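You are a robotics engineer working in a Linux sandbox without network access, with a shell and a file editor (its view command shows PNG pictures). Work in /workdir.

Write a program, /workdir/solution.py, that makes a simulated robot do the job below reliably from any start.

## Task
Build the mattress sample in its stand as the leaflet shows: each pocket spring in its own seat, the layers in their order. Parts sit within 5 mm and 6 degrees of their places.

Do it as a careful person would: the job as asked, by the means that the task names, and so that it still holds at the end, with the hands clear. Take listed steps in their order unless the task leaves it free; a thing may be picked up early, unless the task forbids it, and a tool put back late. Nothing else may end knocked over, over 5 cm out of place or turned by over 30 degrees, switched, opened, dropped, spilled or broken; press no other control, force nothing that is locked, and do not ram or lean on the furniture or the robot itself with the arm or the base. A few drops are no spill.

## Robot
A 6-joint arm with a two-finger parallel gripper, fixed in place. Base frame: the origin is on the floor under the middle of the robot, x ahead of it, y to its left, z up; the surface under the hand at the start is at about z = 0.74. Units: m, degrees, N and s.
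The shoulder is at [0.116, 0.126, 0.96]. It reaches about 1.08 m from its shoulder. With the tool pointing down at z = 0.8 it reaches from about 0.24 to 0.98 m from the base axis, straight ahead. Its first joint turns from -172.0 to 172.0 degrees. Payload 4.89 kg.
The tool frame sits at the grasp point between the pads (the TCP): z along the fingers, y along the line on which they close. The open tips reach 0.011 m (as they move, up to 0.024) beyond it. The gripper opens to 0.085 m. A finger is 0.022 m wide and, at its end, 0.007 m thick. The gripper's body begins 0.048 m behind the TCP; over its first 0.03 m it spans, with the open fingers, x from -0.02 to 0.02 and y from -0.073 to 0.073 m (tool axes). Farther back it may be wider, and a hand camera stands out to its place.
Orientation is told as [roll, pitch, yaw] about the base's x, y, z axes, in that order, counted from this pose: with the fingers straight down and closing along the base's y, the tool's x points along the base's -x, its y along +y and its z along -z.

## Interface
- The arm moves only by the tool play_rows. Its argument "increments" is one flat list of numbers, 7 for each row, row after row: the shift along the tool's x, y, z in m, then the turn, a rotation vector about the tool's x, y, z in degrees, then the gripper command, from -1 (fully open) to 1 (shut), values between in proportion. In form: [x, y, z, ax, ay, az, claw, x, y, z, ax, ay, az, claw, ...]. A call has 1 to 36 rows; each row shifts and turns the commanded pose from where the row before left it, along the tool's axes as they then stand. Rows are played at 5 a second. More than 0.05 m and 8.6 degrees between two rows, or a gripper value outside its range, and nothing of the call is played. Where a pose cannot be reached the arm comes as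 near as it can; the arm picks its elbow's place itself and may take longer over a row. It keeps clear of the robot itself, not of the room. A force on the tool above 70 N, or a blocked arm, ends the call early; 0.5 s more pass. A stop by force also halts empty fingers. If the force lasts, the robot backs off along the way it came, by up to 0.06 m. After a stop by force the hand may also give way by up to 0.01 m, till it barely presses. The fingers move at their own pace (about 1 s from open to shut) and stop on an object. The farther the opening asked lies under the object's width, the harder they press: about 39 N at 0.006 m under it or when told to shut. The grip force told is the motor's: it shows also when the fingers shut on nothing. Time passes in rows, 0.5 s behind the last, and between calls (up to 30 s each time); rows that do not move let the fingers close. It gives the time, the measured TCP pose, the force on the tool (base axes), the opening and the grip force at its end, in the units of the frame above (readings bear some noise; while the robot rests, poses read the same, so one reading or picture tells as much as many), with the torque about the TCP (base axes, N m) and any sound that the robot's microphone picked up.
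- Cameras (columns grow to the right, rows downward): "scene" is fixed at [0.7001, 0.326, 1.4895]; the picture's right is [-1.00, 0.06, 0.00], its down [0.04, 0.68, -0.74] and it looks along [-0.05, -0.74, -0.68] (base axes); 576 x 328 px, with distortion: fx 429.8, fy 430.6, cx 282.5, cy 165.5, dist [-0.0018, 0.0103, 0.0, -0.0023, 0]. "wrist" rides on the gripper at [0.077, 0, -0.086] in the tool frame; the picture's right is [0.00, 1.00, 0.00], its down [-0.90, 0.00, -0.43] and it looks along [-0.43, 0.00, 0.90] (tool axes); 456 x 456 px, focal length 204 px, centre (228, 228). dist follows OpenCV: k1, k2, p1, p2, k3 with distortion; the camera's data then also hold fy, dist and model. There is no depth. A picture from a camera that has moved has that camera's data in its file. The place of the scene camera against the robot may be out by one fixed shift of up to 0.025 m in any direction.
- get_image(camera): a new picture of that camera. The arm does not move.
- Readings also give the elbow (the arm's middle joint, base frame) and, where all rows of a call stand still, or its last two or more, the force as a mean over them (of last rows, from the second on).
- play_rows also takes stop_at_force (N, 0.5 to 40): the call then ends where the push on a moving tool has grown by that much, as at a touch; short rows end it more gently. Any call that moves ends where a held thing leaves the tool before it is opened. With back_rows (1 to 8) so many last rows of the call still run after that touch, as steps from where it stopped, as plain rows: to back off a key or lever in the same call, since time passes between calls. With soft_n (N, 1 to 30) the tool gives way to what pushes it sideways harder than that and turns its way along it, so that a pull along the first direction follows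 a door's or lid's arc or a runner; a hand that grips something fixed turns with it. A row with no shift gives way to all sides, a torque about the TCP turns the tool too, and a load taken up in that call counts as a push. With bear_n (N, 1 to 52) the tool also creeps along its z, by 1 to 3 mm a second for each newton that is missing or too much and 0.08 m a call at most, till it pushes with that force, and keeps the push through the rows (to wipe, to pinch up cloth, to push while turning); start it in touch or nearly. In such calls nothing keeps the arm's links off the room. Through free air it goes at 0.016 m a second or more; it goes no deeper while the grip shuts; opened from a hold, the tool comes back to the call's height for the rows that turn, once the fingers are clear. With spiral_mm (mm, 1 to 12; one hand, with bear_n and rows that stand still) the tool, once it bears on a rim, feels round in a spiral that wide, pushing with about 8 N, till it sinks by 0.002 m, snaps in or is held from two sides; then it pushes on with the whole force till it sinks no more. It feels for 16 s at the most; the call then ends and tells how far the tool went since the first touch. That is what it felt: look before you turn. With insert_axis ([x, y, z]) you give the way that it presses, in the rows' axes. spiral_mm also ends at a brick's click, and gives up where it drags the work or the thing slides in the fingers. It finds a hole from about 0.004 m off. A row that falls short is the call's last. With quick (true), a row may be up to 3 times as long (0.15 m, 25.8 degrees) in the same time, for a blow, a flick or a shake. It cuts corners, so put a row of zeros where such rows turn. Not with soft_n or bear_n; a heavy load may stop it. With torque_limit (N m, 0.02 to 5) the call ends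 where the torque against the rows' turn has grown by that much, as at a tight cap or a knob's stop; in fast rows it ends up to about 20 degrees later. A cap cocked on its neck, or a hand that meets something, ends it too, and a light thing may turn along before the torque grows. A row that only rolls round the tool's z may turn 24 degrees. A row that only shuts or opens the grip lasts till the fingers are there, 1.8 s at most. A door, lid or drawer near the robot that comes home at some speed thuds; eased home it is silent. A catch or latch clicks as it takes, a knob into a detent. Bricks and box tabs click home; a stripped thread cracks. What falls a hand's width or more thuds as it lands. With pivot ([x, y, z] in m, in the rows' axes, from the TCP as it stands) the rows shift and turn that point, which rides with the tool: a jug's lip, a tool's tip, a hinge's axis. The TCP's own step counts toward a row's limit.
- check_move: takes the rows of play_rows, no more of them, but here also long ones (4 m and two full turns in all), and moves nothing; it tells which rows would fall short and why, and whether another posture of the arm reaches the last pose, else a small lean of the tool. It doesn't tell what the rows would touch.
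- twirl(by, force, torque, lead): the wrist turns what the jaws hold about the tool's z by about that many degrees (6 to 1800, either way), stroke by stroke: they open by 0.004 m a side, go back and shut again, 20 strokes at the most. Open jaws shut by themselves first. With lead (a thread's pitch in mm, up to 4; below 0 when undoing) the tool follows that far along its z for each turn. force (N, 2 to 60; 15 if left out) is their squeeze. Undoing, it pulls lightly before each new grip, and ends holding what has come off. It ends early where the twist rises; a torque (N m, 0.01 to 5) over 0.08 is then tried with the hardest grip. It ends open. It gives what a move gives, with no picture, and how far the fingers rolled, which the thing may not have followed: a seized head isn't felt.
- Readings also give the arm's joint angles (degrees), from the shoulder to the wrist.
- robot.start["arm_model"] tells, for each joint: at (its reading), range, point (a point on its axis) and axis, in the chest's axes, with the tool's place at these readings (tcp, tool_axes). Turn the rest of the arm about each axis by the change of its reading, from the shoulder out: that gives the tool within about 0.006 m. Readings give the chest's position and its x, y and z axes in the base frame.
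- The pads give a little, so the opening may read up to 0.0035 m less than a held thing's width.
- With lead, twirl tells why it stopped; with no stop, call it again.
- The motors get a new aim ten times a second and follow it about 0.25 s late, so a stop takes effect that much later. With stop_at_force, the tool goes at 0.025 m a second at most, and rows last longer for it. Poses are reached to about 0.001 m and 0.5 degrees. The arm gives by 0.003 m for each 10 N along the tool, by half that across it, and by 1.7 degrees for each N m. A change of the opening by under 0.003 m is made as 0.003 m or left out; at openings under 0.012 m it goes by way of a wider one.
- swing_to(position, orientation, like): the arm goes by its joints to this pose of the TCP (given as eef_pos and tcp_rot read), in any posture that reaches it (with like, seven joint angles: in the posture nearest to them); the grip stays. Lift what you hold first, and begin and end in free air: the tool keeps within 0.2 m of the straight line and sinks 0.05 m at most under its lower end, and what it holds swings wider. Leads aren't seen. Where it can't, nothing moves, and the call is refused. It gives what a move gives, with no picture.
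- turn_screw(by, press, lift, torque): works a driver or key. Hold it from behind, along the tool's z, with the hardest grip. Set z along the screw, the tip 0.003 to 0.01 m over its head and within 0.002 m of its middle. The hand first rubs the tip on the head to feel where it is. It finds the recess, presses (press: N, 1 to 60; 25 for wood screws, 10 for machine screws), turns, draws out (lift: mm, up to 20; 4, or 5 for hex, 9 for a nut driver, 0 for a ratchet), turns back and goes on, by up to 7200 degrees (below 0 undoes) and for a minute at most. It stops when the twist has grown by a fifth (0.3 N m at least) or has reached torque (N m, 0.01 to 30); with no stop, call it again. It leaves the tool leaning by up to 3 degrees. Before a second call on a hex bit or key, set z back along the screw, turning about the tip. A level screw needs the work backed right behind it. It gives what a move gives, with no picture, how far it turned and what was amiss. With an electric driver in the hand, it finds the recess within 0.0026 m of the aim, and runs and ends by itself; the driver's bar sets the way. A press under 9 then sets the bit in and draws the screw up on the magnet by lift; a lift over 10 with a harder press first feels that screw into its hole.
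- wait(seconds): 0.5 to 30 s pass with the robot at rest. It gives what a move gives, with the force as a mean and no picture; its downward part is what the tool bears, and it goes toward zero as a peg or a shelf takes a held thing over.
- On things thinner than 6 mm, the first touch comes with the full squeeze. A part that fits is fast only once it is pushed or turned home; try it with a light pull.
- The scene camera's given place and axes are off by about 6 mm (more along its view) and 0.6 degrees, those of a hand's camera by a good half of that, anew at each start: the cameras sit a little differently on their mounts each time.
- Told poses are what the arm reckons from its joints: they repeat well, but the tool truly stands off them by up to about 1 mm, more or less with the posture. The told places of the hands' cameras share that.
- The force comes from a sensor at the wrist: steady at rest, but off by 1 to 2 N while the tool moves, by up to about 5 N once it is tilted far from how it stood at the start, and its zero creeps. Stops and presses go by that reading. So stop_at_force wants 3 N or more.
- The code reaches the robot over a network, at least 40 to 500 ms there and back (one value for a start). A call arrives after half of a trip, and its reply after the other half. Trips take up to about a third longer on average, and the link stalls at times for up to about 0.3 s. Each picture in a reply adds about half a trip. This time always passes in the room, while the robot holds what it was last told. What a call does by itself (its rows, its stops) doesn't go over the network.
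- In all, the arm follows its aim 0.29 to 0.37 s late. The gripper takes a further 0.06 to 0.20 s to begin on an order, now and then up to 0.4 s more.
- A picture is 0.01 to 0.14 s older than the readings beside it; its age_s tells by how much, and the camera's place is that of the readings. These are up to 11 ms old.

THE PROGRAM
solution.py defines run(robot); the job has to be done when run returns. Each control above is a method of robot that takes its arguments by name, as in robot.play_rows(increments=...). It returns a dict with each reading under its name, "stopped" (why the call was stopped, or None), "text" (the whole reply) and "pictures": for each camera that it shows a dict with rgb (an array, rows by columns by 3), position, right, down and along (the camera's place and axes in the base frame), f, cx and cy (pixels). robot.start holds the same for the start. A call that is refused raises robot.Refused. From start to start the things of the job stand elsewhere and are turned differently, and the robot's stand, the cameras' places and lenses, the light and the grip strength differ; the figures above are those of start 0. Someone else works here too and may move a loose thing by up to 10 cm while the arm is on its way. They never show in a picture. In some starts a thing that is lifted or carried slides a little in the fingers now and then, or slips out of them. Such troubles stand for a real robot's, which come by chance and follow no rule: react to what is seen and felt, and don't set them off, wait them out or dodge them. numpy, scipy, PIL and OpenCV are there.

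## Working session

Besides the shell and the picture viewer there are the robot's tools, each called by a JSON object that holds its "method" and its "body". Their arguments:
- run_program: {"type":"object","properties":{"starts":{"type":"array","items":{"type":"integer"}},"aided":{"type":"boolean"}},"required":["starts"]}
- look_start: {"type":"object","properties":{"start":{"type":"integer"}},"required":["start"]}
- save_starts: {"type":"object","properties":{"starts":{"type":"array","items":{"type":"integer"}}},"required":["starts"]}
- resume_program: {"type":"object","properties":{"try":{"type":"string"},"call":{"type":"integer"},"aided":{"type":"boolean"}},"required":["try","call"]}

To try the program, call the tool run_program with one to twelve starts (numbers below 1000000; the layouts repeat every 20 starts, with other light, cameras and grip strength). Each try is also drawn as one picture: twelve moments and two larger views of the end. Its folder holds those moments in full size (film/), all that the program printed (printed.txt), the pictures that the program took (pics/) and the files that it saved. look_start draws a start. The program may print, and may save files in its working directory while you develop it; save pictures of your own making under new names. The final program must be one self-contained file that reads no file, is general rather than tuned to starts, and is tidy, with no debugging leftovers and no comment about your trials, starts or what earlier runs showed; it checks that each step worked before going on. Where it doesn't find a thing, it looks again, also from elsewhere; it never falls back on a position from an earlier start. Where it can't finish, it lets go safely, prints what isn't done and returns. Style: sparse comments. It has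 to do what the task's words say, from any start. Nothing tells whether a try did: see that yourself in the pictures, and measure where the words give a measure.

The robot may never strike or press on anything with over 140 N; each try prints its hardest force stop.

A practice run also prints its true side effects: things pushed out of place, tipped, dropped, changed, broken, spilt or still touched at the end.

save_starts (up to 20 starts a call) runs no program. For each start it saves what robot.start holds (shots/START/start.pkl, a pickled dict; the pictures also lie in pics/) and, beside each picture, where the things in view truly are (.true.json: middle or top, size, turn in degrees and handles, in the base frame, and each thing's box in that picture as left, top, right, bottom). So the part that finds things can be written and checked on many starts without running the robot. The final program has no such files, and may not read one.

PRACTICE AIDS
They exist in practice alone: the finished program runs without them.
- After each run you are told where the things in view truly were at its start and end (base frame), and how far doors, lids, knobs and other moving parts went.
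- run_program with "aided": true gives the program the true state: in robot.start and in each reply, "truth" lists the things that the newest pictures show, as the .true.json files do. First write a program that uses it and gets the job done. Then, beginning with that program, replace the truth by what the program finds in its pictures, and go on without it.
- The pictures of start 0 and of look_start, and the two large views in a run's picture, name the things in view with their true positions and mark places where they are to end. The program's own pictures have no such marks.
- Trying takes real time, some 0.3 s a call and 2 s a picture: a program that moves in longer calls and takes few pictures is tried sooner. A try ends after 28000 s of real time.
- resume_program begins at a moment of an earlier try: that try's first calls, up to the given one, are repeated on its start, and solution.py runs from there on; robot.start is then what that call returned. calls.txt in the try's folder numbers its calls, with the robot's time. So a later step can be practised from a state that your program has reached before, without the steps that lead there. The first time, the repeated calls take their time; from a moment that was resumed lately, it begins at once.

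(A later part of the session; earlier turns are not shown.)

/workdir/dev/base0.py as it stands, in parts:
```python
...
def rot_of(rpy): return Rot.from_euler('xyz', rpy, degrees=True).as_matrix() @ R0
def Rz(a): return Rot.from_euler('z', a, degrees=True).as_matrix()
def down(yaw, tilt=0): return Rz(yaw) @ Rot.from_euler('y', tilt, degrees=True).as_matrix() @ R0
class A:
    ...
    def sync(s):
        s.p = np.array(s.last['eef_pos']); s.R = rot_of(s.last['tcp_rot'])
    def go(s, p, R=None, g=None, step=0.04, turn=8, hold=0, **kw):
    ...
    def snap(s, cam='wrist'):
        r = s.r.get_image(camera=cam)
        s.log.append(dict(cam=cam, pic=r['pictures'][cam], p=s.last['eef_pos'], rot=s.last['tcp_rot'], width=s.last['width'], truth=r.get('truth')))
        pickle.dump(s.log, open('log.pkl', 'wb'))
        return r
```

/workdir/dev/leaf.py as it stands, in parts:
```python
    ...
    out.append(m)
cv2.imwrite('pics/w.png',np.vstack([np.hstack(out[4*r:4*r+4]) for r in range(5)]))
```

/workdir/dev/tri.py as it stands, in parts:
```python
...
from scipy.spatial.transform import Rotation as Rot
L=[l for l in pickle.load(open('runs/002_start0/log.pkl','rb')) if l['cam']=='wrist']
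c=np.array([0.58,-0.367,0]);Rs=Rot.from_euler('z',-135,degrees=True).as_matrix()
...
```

```bash
cd /workdir; grep -B1 '^    ' runs/003_start0/printed.txt | grep -v '^--' | sed 's/the force on the tool changed.*/FORCE/; s/; the commanded.*//' | awk '/^t/{s=$0; sub(/.*F \[/,"F [",s); next}{print $0, " | ", s}' | cut -c1-170
```

```text
    grip base foam [ 0. -0. 12.] yaw -180 tilt 0 [0.74, 0.764]  |  F [0.0, -0.1, 1.7] w 0.0477 1.8 None
    lift base foam [-0.  0. 12.] yaw -180 tilt 0 [0.775, 0.8]  |  F [0.3, -0.5, -0.6] w 0.0477 1.1 None
    up base foam [-0. -0. 12.] yaw -180 tilt 0 [0.956, 0.98]  |  F [0.0, 0.3, -0.2] w 0.0477 0.7 None
    over base foam [-0. -0. 16.] yaw -180 tilt 0 [0.951, 0.976]  |  F [0.1, -0.1, -0.5] w 0.0477 1.1 None
    mouth base foam [ 0. -0. 16.] yaw -180 tilt 0 [0.926, 0.952]  |  F [0.3, 0.4, 0.2] w 0.0477 1.3 None
    down base foam [-0. -0. 16.] yaw -180 tilt 0 [0.762, 0.786]  |  F [0.5, 0.0, 1.4] w 0.0477 2.6 stopped in row 5: FORCE
    open base foam [-0. -0. 16.] yaw -180 tilt 0 [0.762, 0.786]  |  F [0.1, 0.1, -0.1] w 0.0756 0.1 None
    left base foam [ -1.  -2. 256.] yaw -180 tilt 0 [0.762, 0.786]  |  F [0.4, 0.6, -0.3] w 0.0852 0.1 None
    grip pocket spring [-1. -0. 30.] yaw 74 tilt 0 [0.74, 0.84]  |  F [0.1, -0.5, 1.3] w 0.0495 31.4 None
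    lift pocket spring [-1. -0. 30.] yaw 74 tilt 0 [0.78, 0.88]  |  F [0.0, 0.1, -0.9] w 0.0495 31.6 None
    up pocket spring [-1. -0. 30.] yaw 74 tilt 0 [0.94, 1.04]  |  F [0.2, -0.2, -0.2] w 0.0495 31.4 None
    over pocket spring [-1. -0. 30.] yaw 74 tilt 1 [0.94, 1.041]  |  F [0.6, -0.2, 0.0] w 0.0495 31.9 None
    mouth pocket spring [-1. -1. 31.] yaw 74 tilt 1 [0.795, 0.896]  |  F [-0.1, -0.7, -0.2] w 0.0495 31.3 None
    down pocket spring [-1. -0. 29.] yaw 74 tilt 1 [0.785, 0.886]  |  F [0.4, -0.1, 0.6] w 0.0495 31.7 stopped in row 1: FORCE
    open pocket spring [ 9. -0. 33.] yaw 74 tilt 11 [0.778, 0.888]  |  F [0.4, -0.2, 0.6] w 0.0705 0.0 None
    left pocket spring [  9.   1. 168.] yaw 74 tilt 11 [0.778, 0.888]  |  F [-0.1, -0.3, 0.1] w 0.0705 0.1 None
    grip pocket spring [ 1. -0. 30.] yaw 54 tilt 0 [0.74, 0.84]  |  F [0.9, -0.1, 1.0] w 0.0507 35.5 None
    lift pocket spring [ 1. -0. 31.] yaw 54 tilt 0 [0.78, 0.88]  |  F [-0.1, 0.0, -0.3] w 0.0507 35.1 None
    up pocket spring [ 0. -0. 30.] yaw 54 tilt 0 [0.94, 1.04]  |  F [0.2, -0.3, -0.7] w 0.0507 35.3 None
    over pocket spring [ 1. -0. 30.] yaw 54 tilt 0 [0.94, 1.04]  |  F [0.0, -0.1, -0.6] w 0.0507 35.3 None
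    mouth pocket spring [ 0. -0. 31.] yaw 54 tilt 0 [0.794, 0.895]  |  F [0.7, -0.1, -0.5] w 0.0507 35.8 None
    down pocket spring [ 0. -0. 30.] yaw 54 tilt 0 [0.78, 0.88]  |  F [0.2, -0.3, -0.1] w 0.0507 35.2 stopped in row 1: FORCE
    open pocket spring [ 1.  0. 31.] yaw 54 tilt 0 [0.78, 0.88]  |  F [0.3, 0.2, -0.2] w 0.0699 0.1 None
    left pocket spring [  1.  -0. 170.] yaw 54 tilt 0 [0.78, 0.88]  |  F [0.0, -0.5, -0.1] w 0.0699 0.0 None
    grip pocket spring [ 1.  0. 31.] yaw 136 tilt 0 [0.74, 0.84]  |  F [0.3, 0.7, 2.2] w 0.0492 38.2 None
    lift pocket spring [ 1.  0. 30.] yaw 136 tilt 0 [0.779, 0.879]  |  F [0.3, -0.4, -1.0] w 0.0492 38.1 None
    up pocket spring [ 1.  0. 31.] yaw 136 tilt 0 [0.939, 1.04]  |  F [0.6, -0.1, -0.1] w 0.0492 37.9 None
    over pocket spring [ 2.  0. 34.] yaw 136 tilt 0 [0.936, 1.037]  |  F [-0.3, 0.0, 0.5] w 0.0492 38.4 None
    mouth pocket spring [ 1.  0. 33.] yaw 136 tilt 0 [0.791, 0.892]  |  F [0.5, -0.4, -0.6] w 0.0492 37.6 None
    down pocket spring [ 1.  0. 32.] yaw 136 tilt 0 [0.779, 0.88]  |  F [0.1, 0.1, -0.4] w 0.0492 37.8 stopped in row 1: FORCE
    open pocket spring [ 2. -0. 33.] yaw 136 tilt 0 [0.78, 0.88]  |  F [0.5, -0.1, 0.1] w 0.0699 0.0 None
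    left pocket spring [  3.  -0. 171.] yaw 136 tilt 0 [0.78, 0.88]  |  F [-0.4, -0.2, 0.1] w 0.0699 0.0 None
    grip pocket spring [ 1. -0. 31.] yaw -117 tilt 0 [0.74, 0.84]  |  F [0.7, 0.1, 1.5] w 0.0507 35.6 None
    lift pocket spring [ 2.  0. 31.] yaw -117 tilt 0 [0.78, 0.88]  |  F [-0.3, 0.0, 0.5] w 0.0507 34.5 None
    up pocket spring [ -6.  -6. 196.] yaw -93 tilt 0 [0.74, 0.84]  |  F [0.5, 0.0, 0.3] w 0.0405 0.0 stopped in row 4: the held thing left the tool
    over pocket spring [ 66.   0. 190.] yaw 136 tilt 0 [0.78, 0.88]  |  F [0.2, 0.8, -0.4] w 0.0405 0.1 None
    mouth pocket spring [65. -0. 45.] yaw 136 tilt 0 [0.78, 0.88]  |  F [0.6, 0.4, 0.0] w 0.0405 0.1 None
    down pocket spring [65. -0. 14.] yaw 136 tilt 0 [0.78, 0.88]  |  F [0.5, -0.2, 0.7] w 0.0405 0.0 None
    open pocket spring [65. -0. 14.] yaw 136 tilt 0 [0.78, 0.88]  |  F [0.7, -0.5, 0.6] w 0.0705 0.0 None
    left pocket spring [ 65.   0. 170.] yaw 136 tilt 0 [0.78, 0.88]  |  F [0.7, 0.0, -0.3] w 0.0705 0.1 None
    grip felt pad [ 0.  0. 16.] yaw -180 tilt 0 [0.74, 0.756]  |  F [0.5, -0.2, 1.2] w 0.0489 2.8 stopped in row 4: the held thing left the tool
    lift felt pad [-0.  0. 15.] yaw -180 tilt 0 [0.776, 0.792]  |  F [0.9, 0.5, 0.1] w 0.0483 2.4 None
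    up felt pad [ 0.  0. 15.] yaw -180 tilt 0 [0.957, 0.973]  |  F [0.2, 0.1, -0.3] w 0.0483 2.3 None
    over felt pad [-0. -0. 16.] yaw -180 tilt 0 [0.956, 0.973]  |  F [1.1, -0.1, -0.3] w 0.0483 2.5 None
    mouth felt pad [-0. -1. 15.] yaw -180 tilt 0 [0.931, 0.948]  |  F [0.7, -0.2, -0.2] w 0.0483 2.4 None
    down felt pad [-0.  0. 15.] yaw -180 tilt 2 [0.876, 0.903]  |  F [0.3, 0.0, 1.0] w 0.0483 2.6 stopped in row 2: FORCE
    open felt pad [-1.  1. 15.] yaw -180 tilt 2 [0.877, 0.903]  |  F [0.5, -0.4, 0.6] w 0.0756 0.0 None
    left felt pad [ -1.   2. 140.] yaw -180 tilt 2 [0.877, 0.903]  |  F [0.5, -0.2, 0.1] w 0.0852 0.0 None
    grip latex layer [ 0.  0. 14.] yaw 0 tilt 0 [0.74, 0.764]  |  F [0.5, 0.0, 2.6] w 0.0465 3.1 None
    lift latex layer [-0.  0. 14.] yaw 0 tilt 0 [0.776, 0.8]  |  F [0.7, 0.2, -0.1] w 0.0465 1.5 None
    up latex layer [-0. -0. 14.] yaw 0 tilt 0 [0.956, 0.98]  |  F [0.3, -0.2, -0.2] w 0.0465 1.7 None
    over latex layer [-0. -0. 14.] yaw 0 tilt 0 [0.954, 0.979]  |  F [1.1, 0.1, 0.7] w 0.0465 2.4 None
    mouth latex layer [ 0. -0. 14.] yaw 0 tilt 0 [0.929, 0.955]  |  F [1.2, 0.1, 0.5] w 0.0465 2.3 None
    down latex layer [ 0. -0. 14.] yaw 0 tilt 2 [0.892, 0.927]  |  F [0.1, 0.4, 0.5] w 0.0459 2.3 stopped in row 2: FORCE
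    open latex layer [ 0.  0. 13.] yaw 0 tilt 2 [0.893, 0.927]  |  F [0.0, 0.6, 0.6] w 0.0753 0.1 None
    left latex layer [  0.  -0. 120.] yaw 0 tilt 2 [0.893, 0.927]  |  F [0.5, 0.2, 0.2] w 0.0852 0.1 None
    grip quilted top [-0. -0. 12.] yaw 0 tilt 0 [0.74, 0.766]  |  F [0.7, -0.3, 0.7] w 0.0561 38.3 None
    lift quilted top [-0.  0. 12.] yaw 0 tilt 0 [0.776, 0.802]  |  F [0.3, -0.5, 0.0] w 0.0561 38.0 None
    up quilted top [ -1.  -1. 228.] yaw 0 tilt 0 [0.74, 0.766]  |  F [0.6, -0.1, 0.2] w 0.048 0.0 stopped in row 5: the held thing left the tool
    over quilted top [252. -42. 227.] yaw -89 tilt 0 [0.74, 0.766]  |  F [1.2, -0.6, 1.4] w 0.048 0.0 None
    mouth quilted top [251. -42. 202.] yaw -89 tilt 0 [0.74, 0.766]  |  F [0.6, 0.1, 0.6] w 0.048 0.1 None
    down quilted top [251. -41. 190.] yaw -89 tilt 0 [0.74, 0.766]  |  F [0.6, 0.0, 0.6] w 0.048 0.1 stopped in row 1: FORCE
    open quilted top [251. -41. 191.] yaw -89 tilt 0 [0.74, 0.766]  |  F [0.6, -0.4, 0.5] w 0.0753 0.1 None
    left quilted top [251. -43. 278.] yaw -89 tilt 0 [0.74, 0.766]  |  F [0.7, -0.1, -0.2] w 0.0852 0.0 None
```

View /workdir/runs/003_start0/film.png

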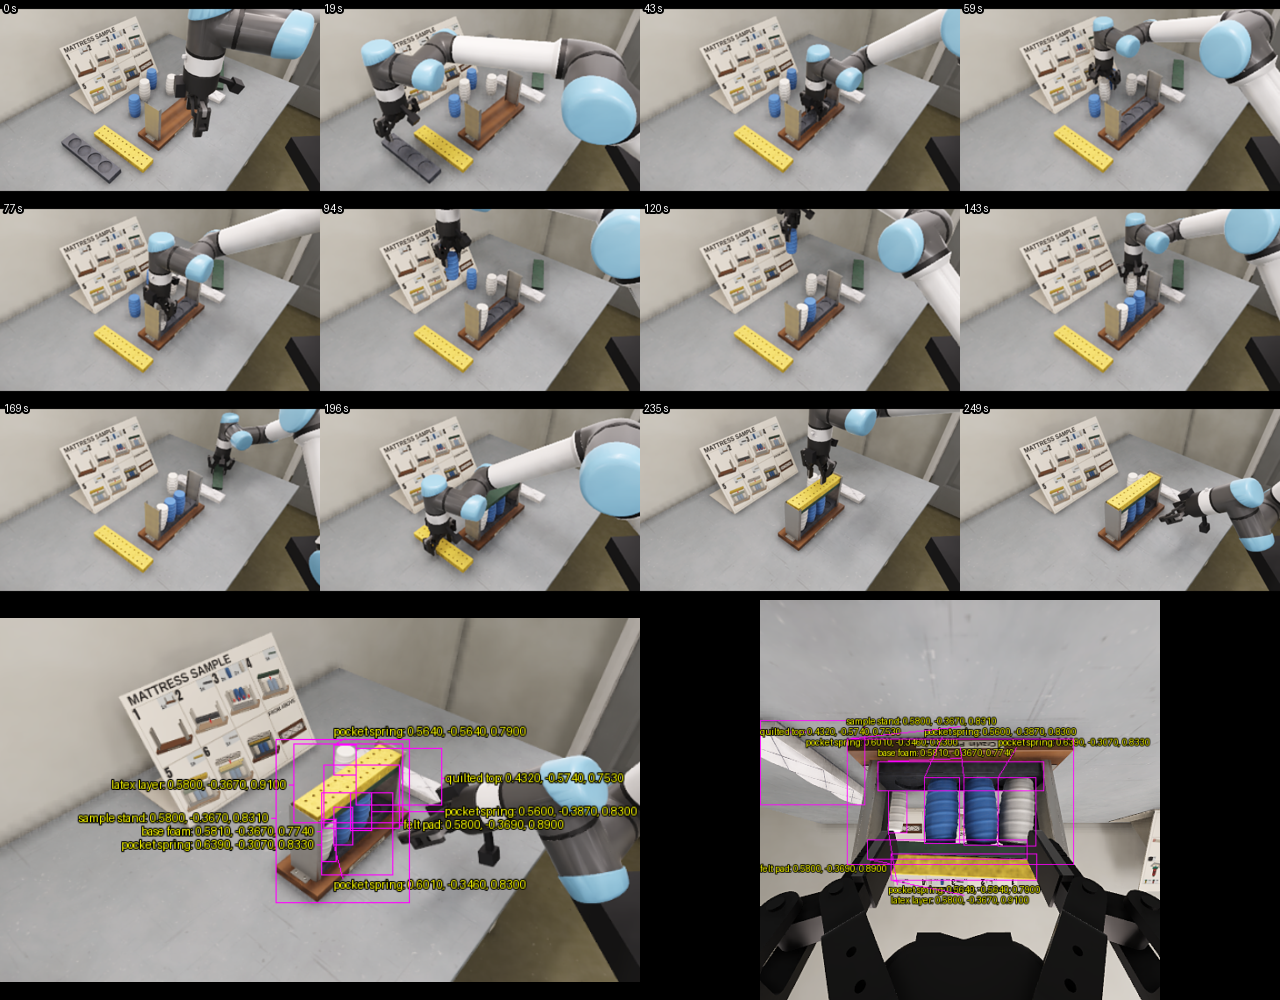

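```bash
cd /workdir; cat > dev/mont.py <<'EOF'
import pickle,cv2,numpy as np,sys
def mont(ims,out,cols=4,tags=None):
    ims=[np.ascontiguousarray(i) for i in ims]
    H=max(i.shape[0] for i in ims);W=max(i.shape[1] for i in ims)
    o=[]
    for k,i in enumerate(ims):
        b=np.zeros((H,W,3),np.uint8);b[:i.shape[0],:i.shape[1]]=i
        if tags: cv2.putText(b,str(tags[k]),(4,H-8),0,0.55,(0,255,255),1,cv2.LINE_AA)
        o.append(b)
    while len(o)%cols:o.append(o[0]*0)
    cv2.imwrite(out,np.vstack([np.hstack(o[r:r+cols]) for r in range(0,len(o),cols)]))
if __name__=='__main__':
    L=pickle.load(open(sys.argv[1]+'/log.pkl','rb'))
    if len(sys.argv)==2: print([(i,l.get('tag')) for i,l in enumerate(L)]);sys.exit()
    idx=[int(x) for x in sys.argv[2:]]
    mont([L[i]['pic']['rgb'][:,:,::-1] for i in idx],'pics/w.png',tags=[f"{i} {L[i].get('tag')}" for i in idx])
EOF
python3 dev/mont.py runs/003_start0; python3 dev/mont.py runs/003_start0 3 4 5 6 8 11 12 14 15 16 17 22
```

```text
[(0, 'survey'), (1, 'standA'), (2, 'standB'), (3, 'look base foam'), (4, 'near base foam'), (5, 'pre base foam'), (6, 'grip'), (7, 'lift'), (8, 'up'), (9, 'over'), (10, 'over scene'), (11, 'mouth'), (12, 'down'), (13, 'open'), (14, 'left'), (15, 'look spring'), (16, 'near spring'), (17, 'grip'), (18, 'lift'), (19, 'up'), (20, 'over'), (21, 'mouth'), (22, 'down'), (23, 'open'), (24, 'left'), (25, 'look spring'), (26, 'near spring'), (27, 'grip'), (28, 'lift'), (29, 'up'), (30, 'over'), (31, 'mouth'), (32, 'down'), (33, 'open'), (34, 'left'), (35, 'look spring'), (36, 'near spring'), (37, 'grip'), (38, 'lift'), (39, 'up'), (40, 'over'), (41, 'mouth'), (42, 'down'), (43, 'open'), (44, 'left'), (45, 'look spring'), (46, 'near spring'), (47, 'grip'), (48, 'lift'), (49, 'up'), (50, 'over'), (51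, 'mouth'), (52, 'down'), (53, 'open'), (54, 'left'), (55, 'look felt pad'), (56, 'near felt pad'), (57, 'pre felt pad'), (58, 'grip'), (59, 'lift'), (60, 'up'), (61, 'over'), (62, 'over scene'), (63, 'mouth'), (64, 'down'), (65, 'open'), (66, 'left'), (67, 'look latex layer'), (68, 'near latex layer'), (69, 'pre latex layer'), (70, 'grip'), (71, 'lift'), (72, 'up'), (73, 'over'), (74, 'over scene'), (75, 'mouth'), (76, 'down'), (77, 'open'), (78, 'left'), (79, 'look quilted top'), (80, 'near quilted top'), (81, 'pre quilted top'), (82, 'grip'), (83, 'lift'), (84, 'up'), (85, 'over'), (86, 'over scene'), (87, 'mouth'), (88, 'down'), (89, 'open'), (90, 'left'), (91, 'end'), (92, None)]
```

View /workdir/pics/w.png

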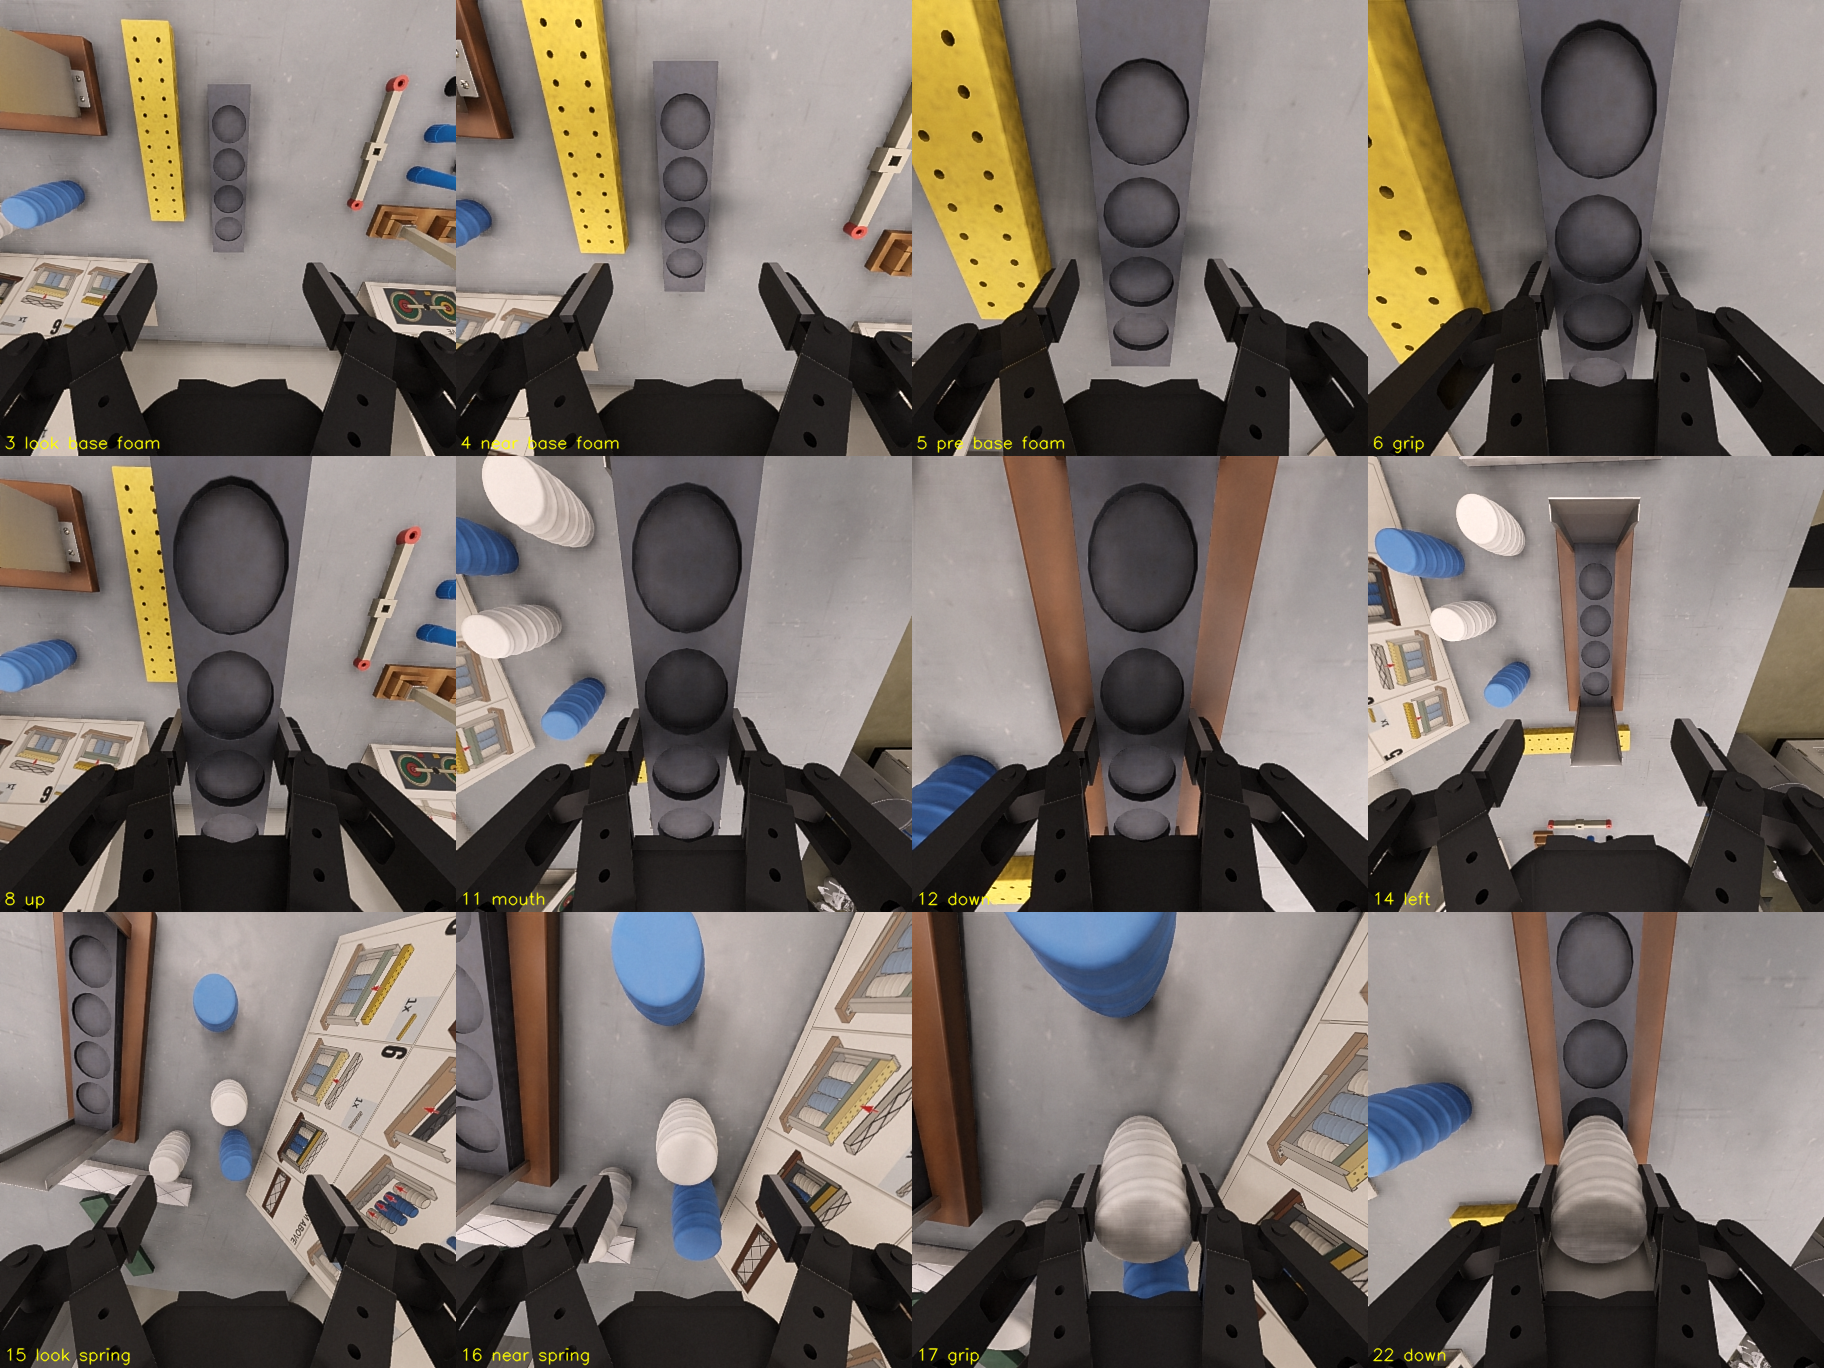

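```bash
cd /workdir; python3 dev/mont.py runs/003_start0 24 44 55 56 58 63 66 75 78 79 80 83
```

```text
(no output)
```

View /workdir/pics/w.png

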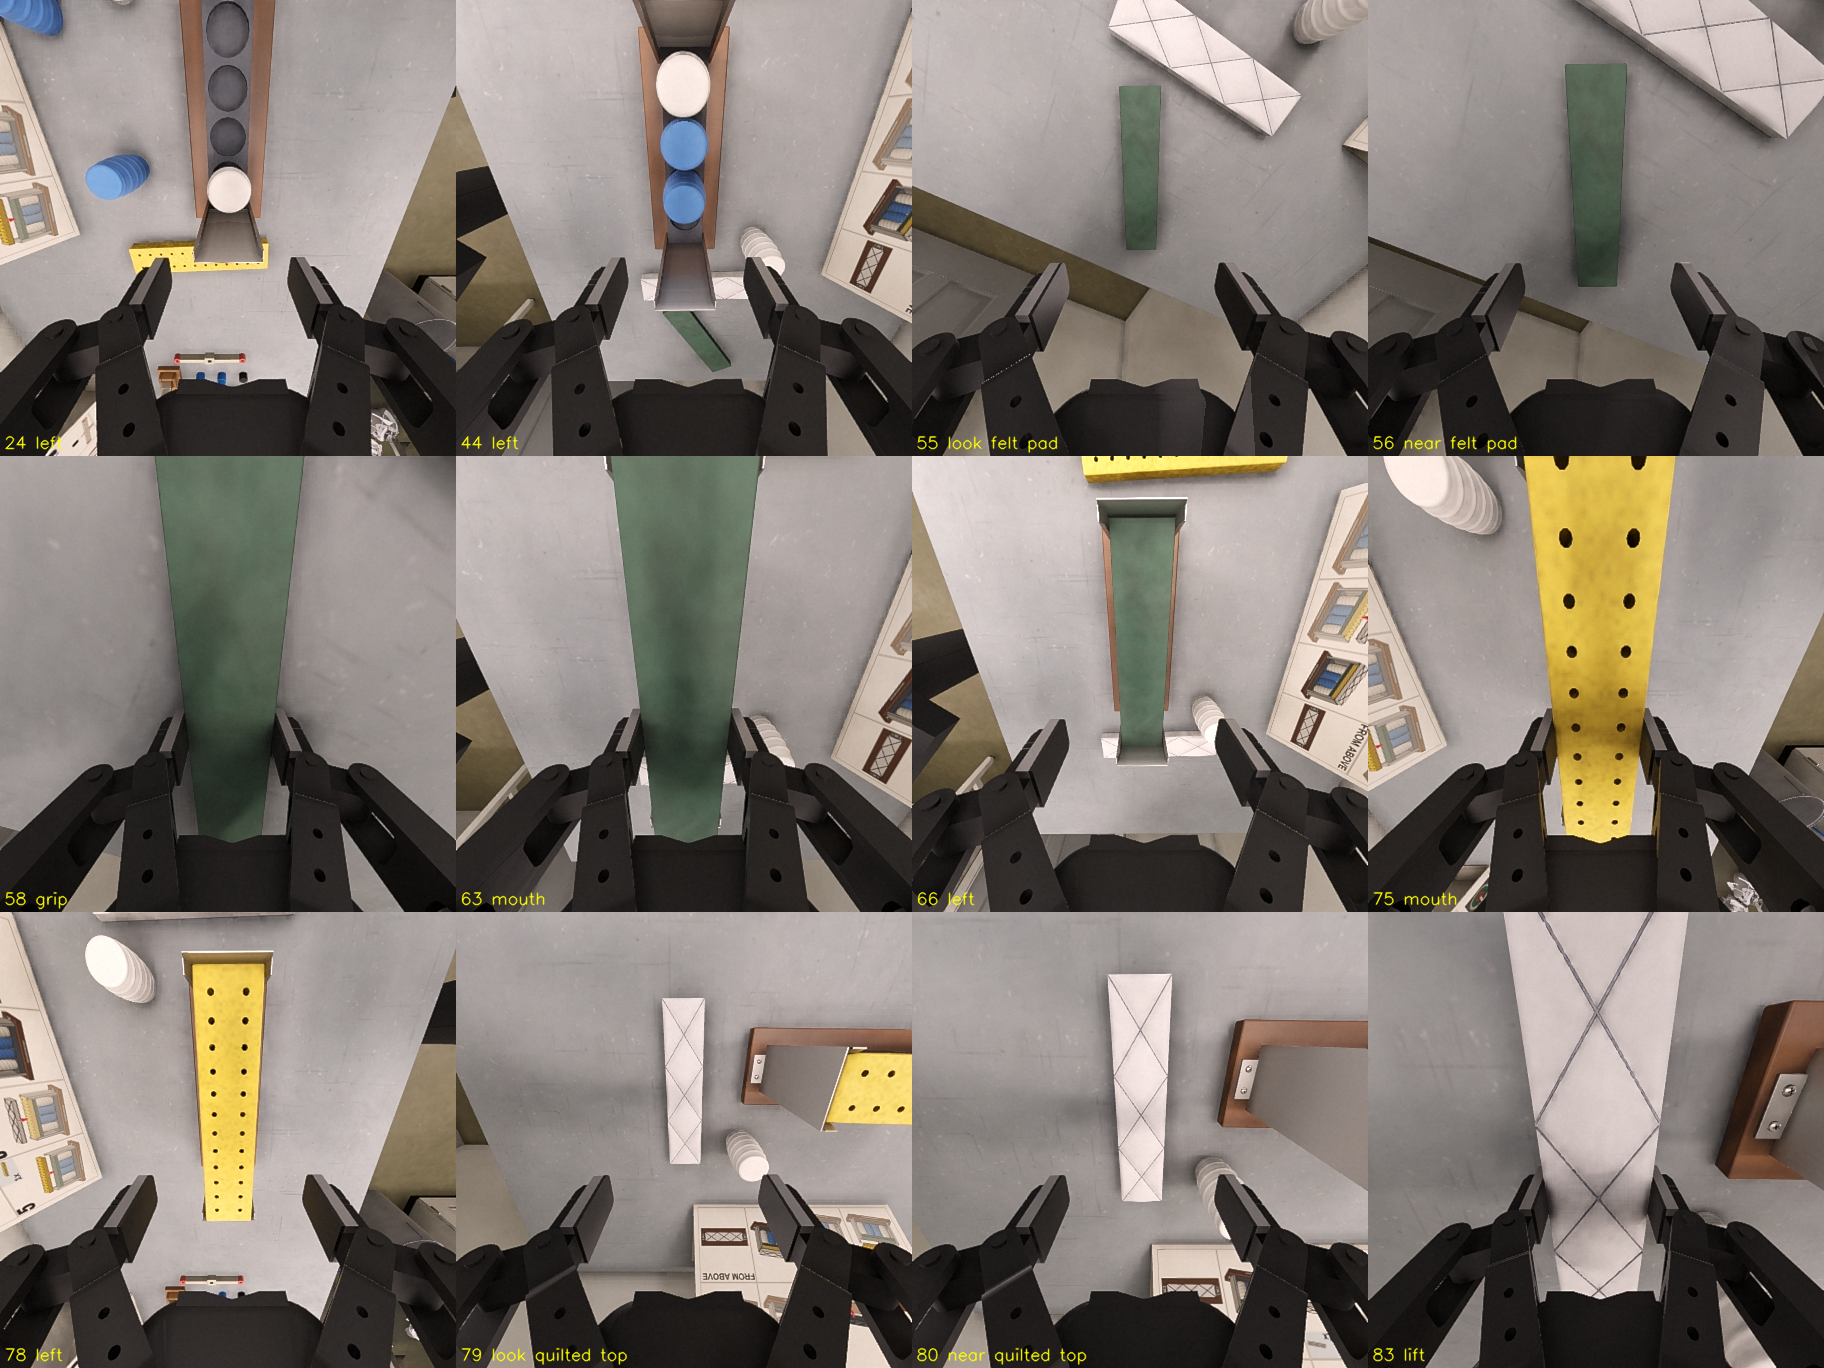

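```bash
cd /workdir; ls -l --time-style=full-iso runs/003_start0 | head; python3 - <<'EOF'
import pickle,cv2,numpy as np
L=pickle.load(open('runs/003_start0/log.pkl','rb'))
z=lambda i,x,y,w,h,f: cv2.resize(L[i]['pic']['rgb'][y:y+h,x:x+w,::-1],None,fx=f,fy=f,interpolation=cv2.INTER_CUBIC)
L2=pickle.load(open('runs/002_start0/log.pkl','rb'))
a=z(17,160,180,140,200,4);b=z(27,160,180,140,200,4);c=z(91,150,170,150,133,6)[:800]
c=np.vstack([c,np.zeros((800-len(c),c.shape[1],3),np.uint8)])
cv2.imwrite('pics/z.png',np.hstack([a,b,c]))
EOF
```

```text
total 57924
-rw-r--r-- 1 agent agent     4043 1970-01-01 00:00:00.000000000 +0000 calls.txt
drwxr-xr-x 2 agent agent     4096 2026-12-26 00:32:17.237456830 +0000 film
-rw-r--r-- 1 agent agent  1356289 1970-01-01 00:00:00.000000000 +0000 film.png
-rw-r--r-- 1 agent agent 57908597 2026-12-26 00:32:06.337456432 +0000 log.pkl
drwxr-xr-x 2 agent agent    12288 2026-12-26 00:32:06.259687347 +0000 pics
-rw-r--r-- 1 agent agent    13782 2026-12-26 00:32:04.581456367 +0000 printed.txt
-rw-r--r-- 1 agent agent     5968 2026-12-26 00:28:36.927796615 +0000 solution.py
```

View /workdir/pics/z.png

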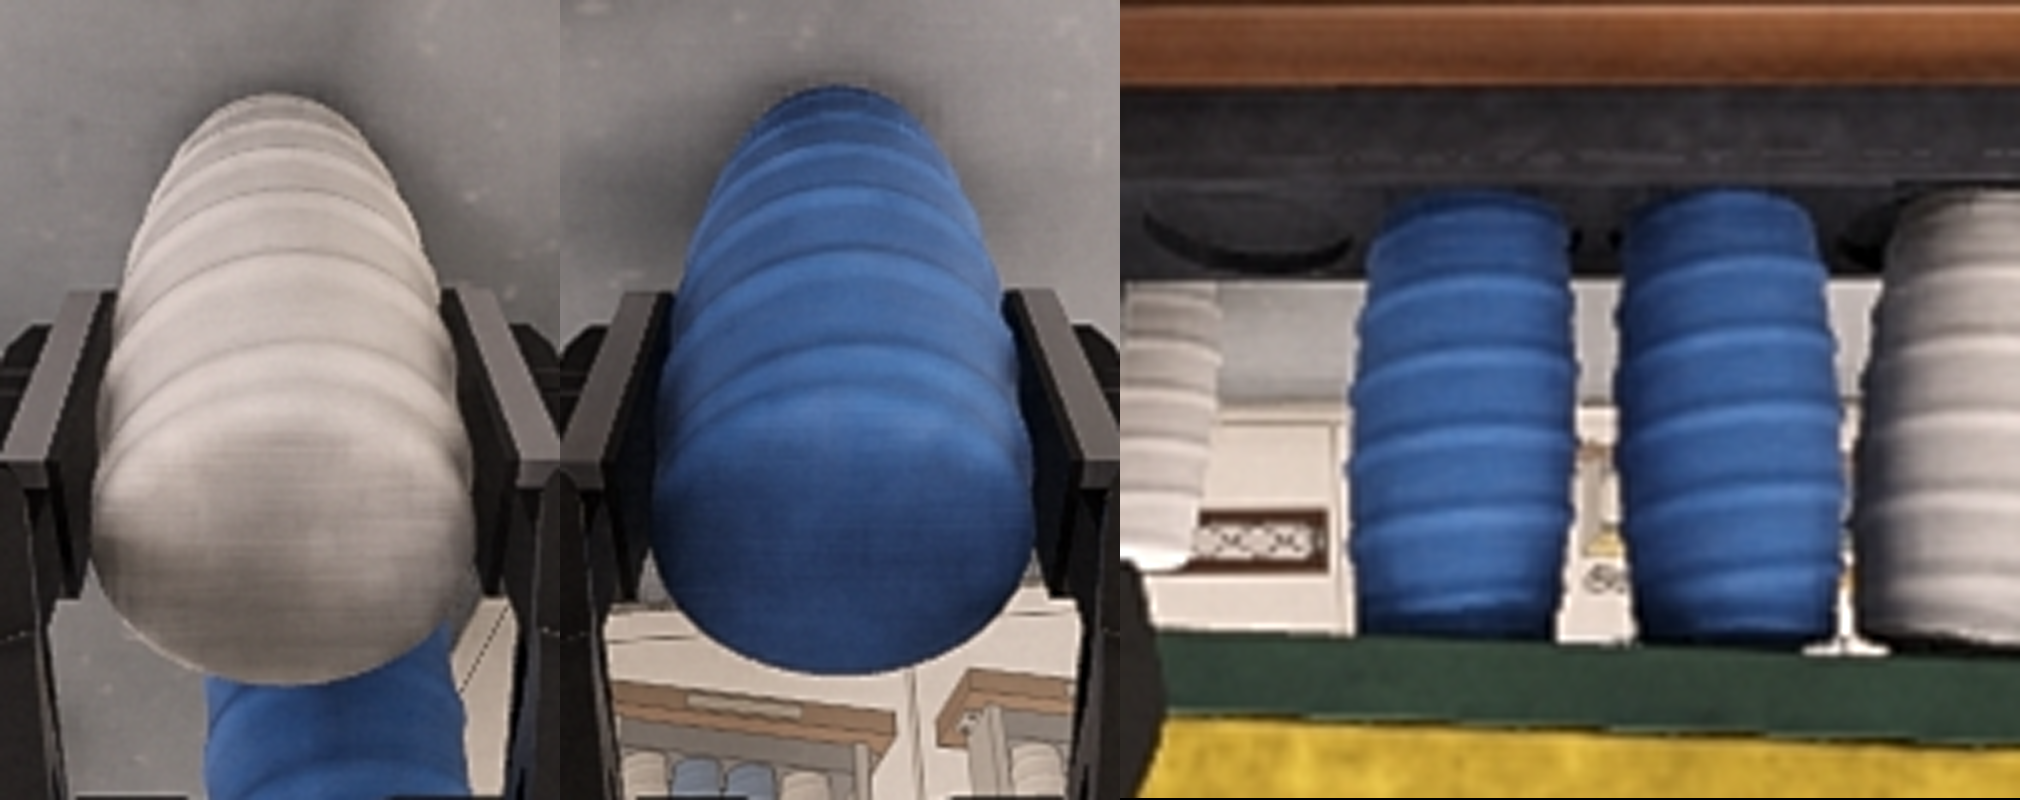

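```bash
cd /workdir; python3 - <<'EOF'
import pickle,cv2,numpy as np
from scipy.spatial.transform import Rotation as Rot
L=pickle.load(open('runs/003_start0/log.pkl','rb'))
def ortho(i,c,yaw,z,hx=.14,hy=.04,s=.0002):
    P=L[i]['pic'];R=Rot.from_euler('z',yaw,degrees=True).as_matrix()
    U,V=np.meshgrid(np.arange(-hx,hx,s),np.arange(hy,-hy,-s))
    X=np.stack([U,V,U*0+z],-1)@R.T+[c[0],c[1],0]
    Q=X-P['position'];d=Q@P['along']
    m=cv2.remap(P['rgb'][:,:,::-1].copy(),(Q@P['right']/d*P['f']+227.5).astype('f4'),(Q@P['down']/d*P['f']+227.5).astype('f4'),cv2.INTER_CUBIC)
    return m
a=ortho(4,(.899,-.203),139,.764);b=ortho(68,(.786,-.238),-42,.764);c=ortho(80,(.432,-.573),-44,.766)
cv2.imwrite('pics/z.png',np.vstack([a,b,c]))
g=a[195:205].mean((0,2));d=np.gradient(cv2.GaussianBlur(g[None],(0,0),2)[0])
from scipy.signal import find_peaks
for k in find_peaks(abs(d),height=.5)[0]:print(round(k*.2-140,1),round(d[k],1),end='; ')
EOF
```

```text
-131.2 0.7; -128.8 -4.2; -126.6 0.7; -112.4 0.5; -104.4 -6.9; -100.8 6.5; -98.8 -1.2; -94.6 0.7; -93.2 0.8; -72.2 -0.7; -65.0 -0.9; -58.6 -1.3; -56.8 4.7; -55.0 -1.0; -52.8 0.8; -50.4 -7.7; -47.4 5.2; -44.8 -0.6; -41.2 1.0; -38.4 0.7; -35.6 0.5; -33.8 -0.6; -28.2 -0.8; -22.0 -0.6; -15.8 -0.9; -10.8 -0.8; -8.2 -0.7; -4.6 -1.2; -2.2 6.4; -0.6 -0.8; 2.2 0.9; 4.6 -5.7; 6.4 3.9; 11.6 1.5; 13.6 0.9; 17.8 0.7; 43.2 -0.8; 45.4 -1.6; 49.6 -1.0; 52.6 5.6; 57.4 1.3; 58.8 -9.4; 60.2 2.7; 63.4 1.1; 65.6 1.1; 69.2 0.6; 95.8 -0.9; 100.8 -2.3; 102.0 -2.5; 105.8 -4.1; 107.4 13.0; 108.8 -0.9; 117.0 0.6; 129.6 -1.0; 131.0 5.8; 132.4 -0.6; 134.8 0.8; 137.2 0.6; 
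```

View /workdir/pics/z.png

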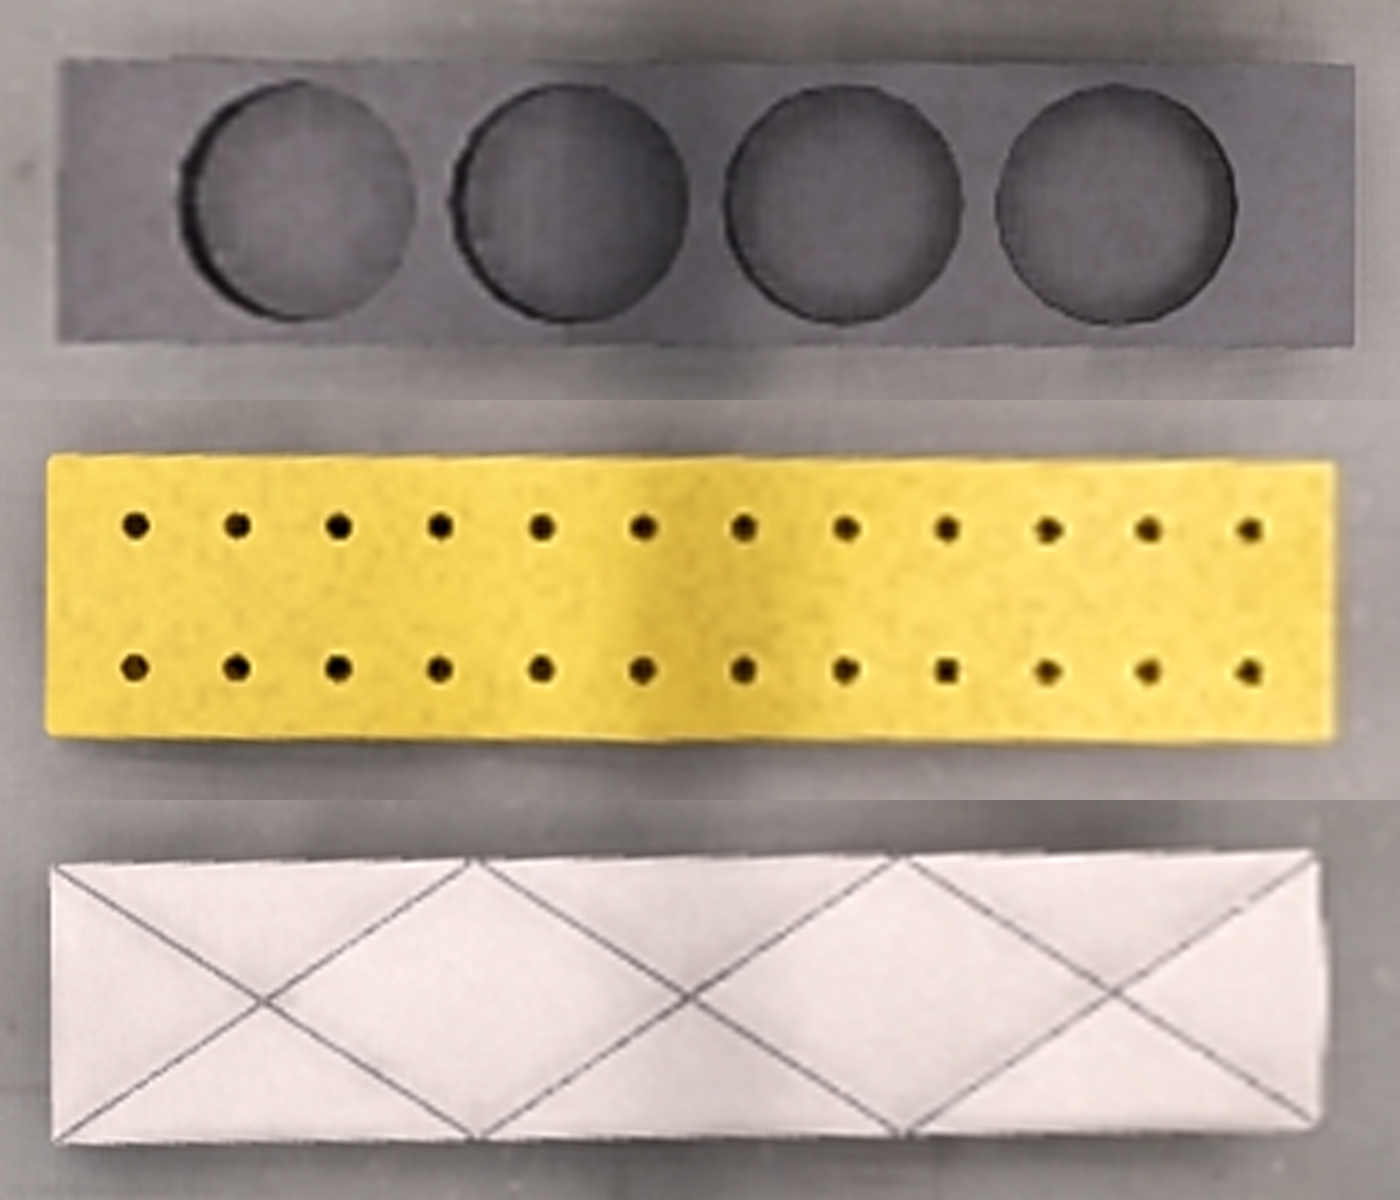

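```bash
cd /workdir; python3 - <<'EOF'
s=open('dev/base0.py').read()
s=s.replace("        pickle.dump(s.log, open('log.pkl', 'wb'))\n","")
import re
s=re.sub(r"        print\('t'.*\n","",s)
open('dev/base1.py','w').write(s)
EOF
cat dev/base1.py > solution.py; cat >> solution.py <<'EOF'
def wrap(a): return (a + 180) % 360 - 180
def G(w): return float(np.clip(1 - w / 0.0425, -1, 1))
def run(robot):
    a = A(robot)
    try: job(robot, a)
    finally: pickle.dump(a.log, open('log.pkl', 'wb'))
def job(robot, a):
    T = {'t': robot.start['truth']}
    out = open('events.txt', 'w')
    def ev(*x): print(round(a.last['time']), *x, file=out, flush=True)
    def look(tag, cam='wrist'):
        r = a.snap(cam); a.log[-1]['tag'] = tag
        for i, (o, n) in enumerate(zip(T['t'], r['truth'])):
            if i != T.get('held') and np.linalg.norm(np.array(o['centre']) - n['centre']) > 0.004: ev('MOVED', tag, o['name'], o['centre'], o['yaw'], '->', n['centre'], n['yaw'], n['tilt'])
        T['t'] = r['truth']
    def inhand(tag, i):
        look(tag); t = T['t'][i]
        d = rot_of(a.last['tcp_rot']).T @ (np.array(t['centre']) - a.last['eef_pos'])
        ev('  ', tag, np.round(1000 * d), round(wrap(t['yaw'] - a.last['tcp_rot'][2])), t['tilt'], a.last['width'], a.last['grasp_force'])
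        return d
    g = {t['name']: t for t in T['t']}
    if 'sample stand' in g: c = np.array(g['sample stand']['centre'][:2] + [0]); yaw = g['sample stand']['yaw']
    else: return print('no stand')
    S = lambda x, y, z: c + Rz(yaw) @ np.array([x, y, z])
    def to(p, y, **kw):
        y0 = a.last['tcp_rot'][2]; f = yaw + 90
        if abs(wrap(y - f) - wrap(y0 - f)) > 170:
            L = a.go((a.p + p) / 2, down(f + (wrap(y - f) + wrap(y0 - f)) / 2), **kw)
            if L['stopped']: return L
        return a.go(p, down(y), **kw)
    def at(p, z): return np.array([p[0], p[1], z])
    to(at(a.p, 1.1), a.last['tcp_rot'][2])
    to(S(0.25, 0.1, 1.1), yaw + 90); look('survey+')
    to(S(0, 0.14, 1.1), yaw + 90); look('survey')
    to(S(-0.25, 0.1, 1.1), yaw + 90); look('survey-')
    to(S(0.03, 0, 1.03), yaw + 180); look('standA')
    to(S(0, 0.05, 1.0), yaw + 90); look('standC')
    to(S(-0.03, 0, 1.03), yaw); look('standB')
    def part(i, x, zb, w):
        for k in range(3):
            t = T['t'][i]; name = t['name']; sp = 'spring' in name; T['held'] = None
            for z in (1.0, 0.92 if sp else 0.9):
                t = T['t'][i]
                if t['tilt'] > 10: ev('TILTED', t); return
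                if sp:
                    oth = [np.array(o['centre']) for o in T['t'] if o['name'] == name and o is not t]
                    y = max(yaw + 90 + np.arange(-75, 76, 5), key=lambda y: min(np.linalg.norm((o - t['centre'] - s * 0.055 * Rz(y)[:, 1])[:2]) for o in oth for s in (-1, 1)) - 0.0001 * abs(wrap(y - yaw - 90)))
                else: y = min([t['yaw'], t['yaw'] + 180], key=lambda y: abs(wrap(y - yaw - 90)))
                to(at(t['centre'], z), y); 
                if z < 1: look('near ' + name)
            t = T['t'][i]
            if not sp: y = min([t['yaw'], t['yaw'] + 180], key=lambda y: abs(wrap(y - yaw - 90)))
            T['held'] = i
            to(at(t['centre'], 0.87 if sp else 0.8), y, g=G(0.072))
            L = to(at(t['centre'], 0.82 if sp else 0.7635), y, step=0.02)
            a.go(a.p, g=G(w), hold=3); inhand('grip ' + name, i)
            zc = 0.94 if sp else 0.97
            if sp: zc = 0.98
            y2 = (yaw if x > 0 else yaw + 180) if sp else min([yaw, yaw + 180], key=lambda q: abs(wrap(q - yaw - 90) - wrap(y - yaw - 90)))
            for ph, (p, q) in enumerate([(at(a.p, zc), y), (S(x, 0, zc), y2)]):
                L = to(p, q, step=0.02)
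                if L['stopped']: break
            if L['stopped']:
                a.last = robot.wait(seconds=1.5); a.sync()
                inhand('lost', i); ev('LOST', name, 'phase', ph, L['stopped'][:60], L['eef_pos'], T['t'][i])
                to(at(a.p, 1.02), a.last['tcp_rot'][2], g=-1); look('after loss'); continue
            d = inhand('over ' + name, i)
            d = down(y2) @ d
            L = to(S(x, 0, zb + t['size'][2] / 2 + 0.015) - d, y2, step=0.015)
            if L['stopped']: ev('STOP', L['stopped'])
            L = to(S(x, 0, zb + t['size'][2] / 2 - 0.004) - d, y2, stop_at_force=4)
            a.go(a.p, g=G(0.07), hold=2)
            to(at(a.p, 1.03), y2); a.g = -1; look('left ' + name); t = T['t'][i]
            ev('   placed', np.round(1000 * Rz(yaw).T @ (t['centre'] - c)), t['tilt'])
            return
    part(0, 0, 0.762, 0.042)
    for i, x in zip([1, 2, 3, 4], [-0.081, -0.027, 0.027, 0.081]): part(i, x, 0.78, 0.04)
    part(5, 0, 0.88, 0.042); part(6, 0, 0.896, 0.042); part(7, 0, 0.92, 0.045)
    look('end scene', 'scene')
EOF
```

```text
(no output)
```

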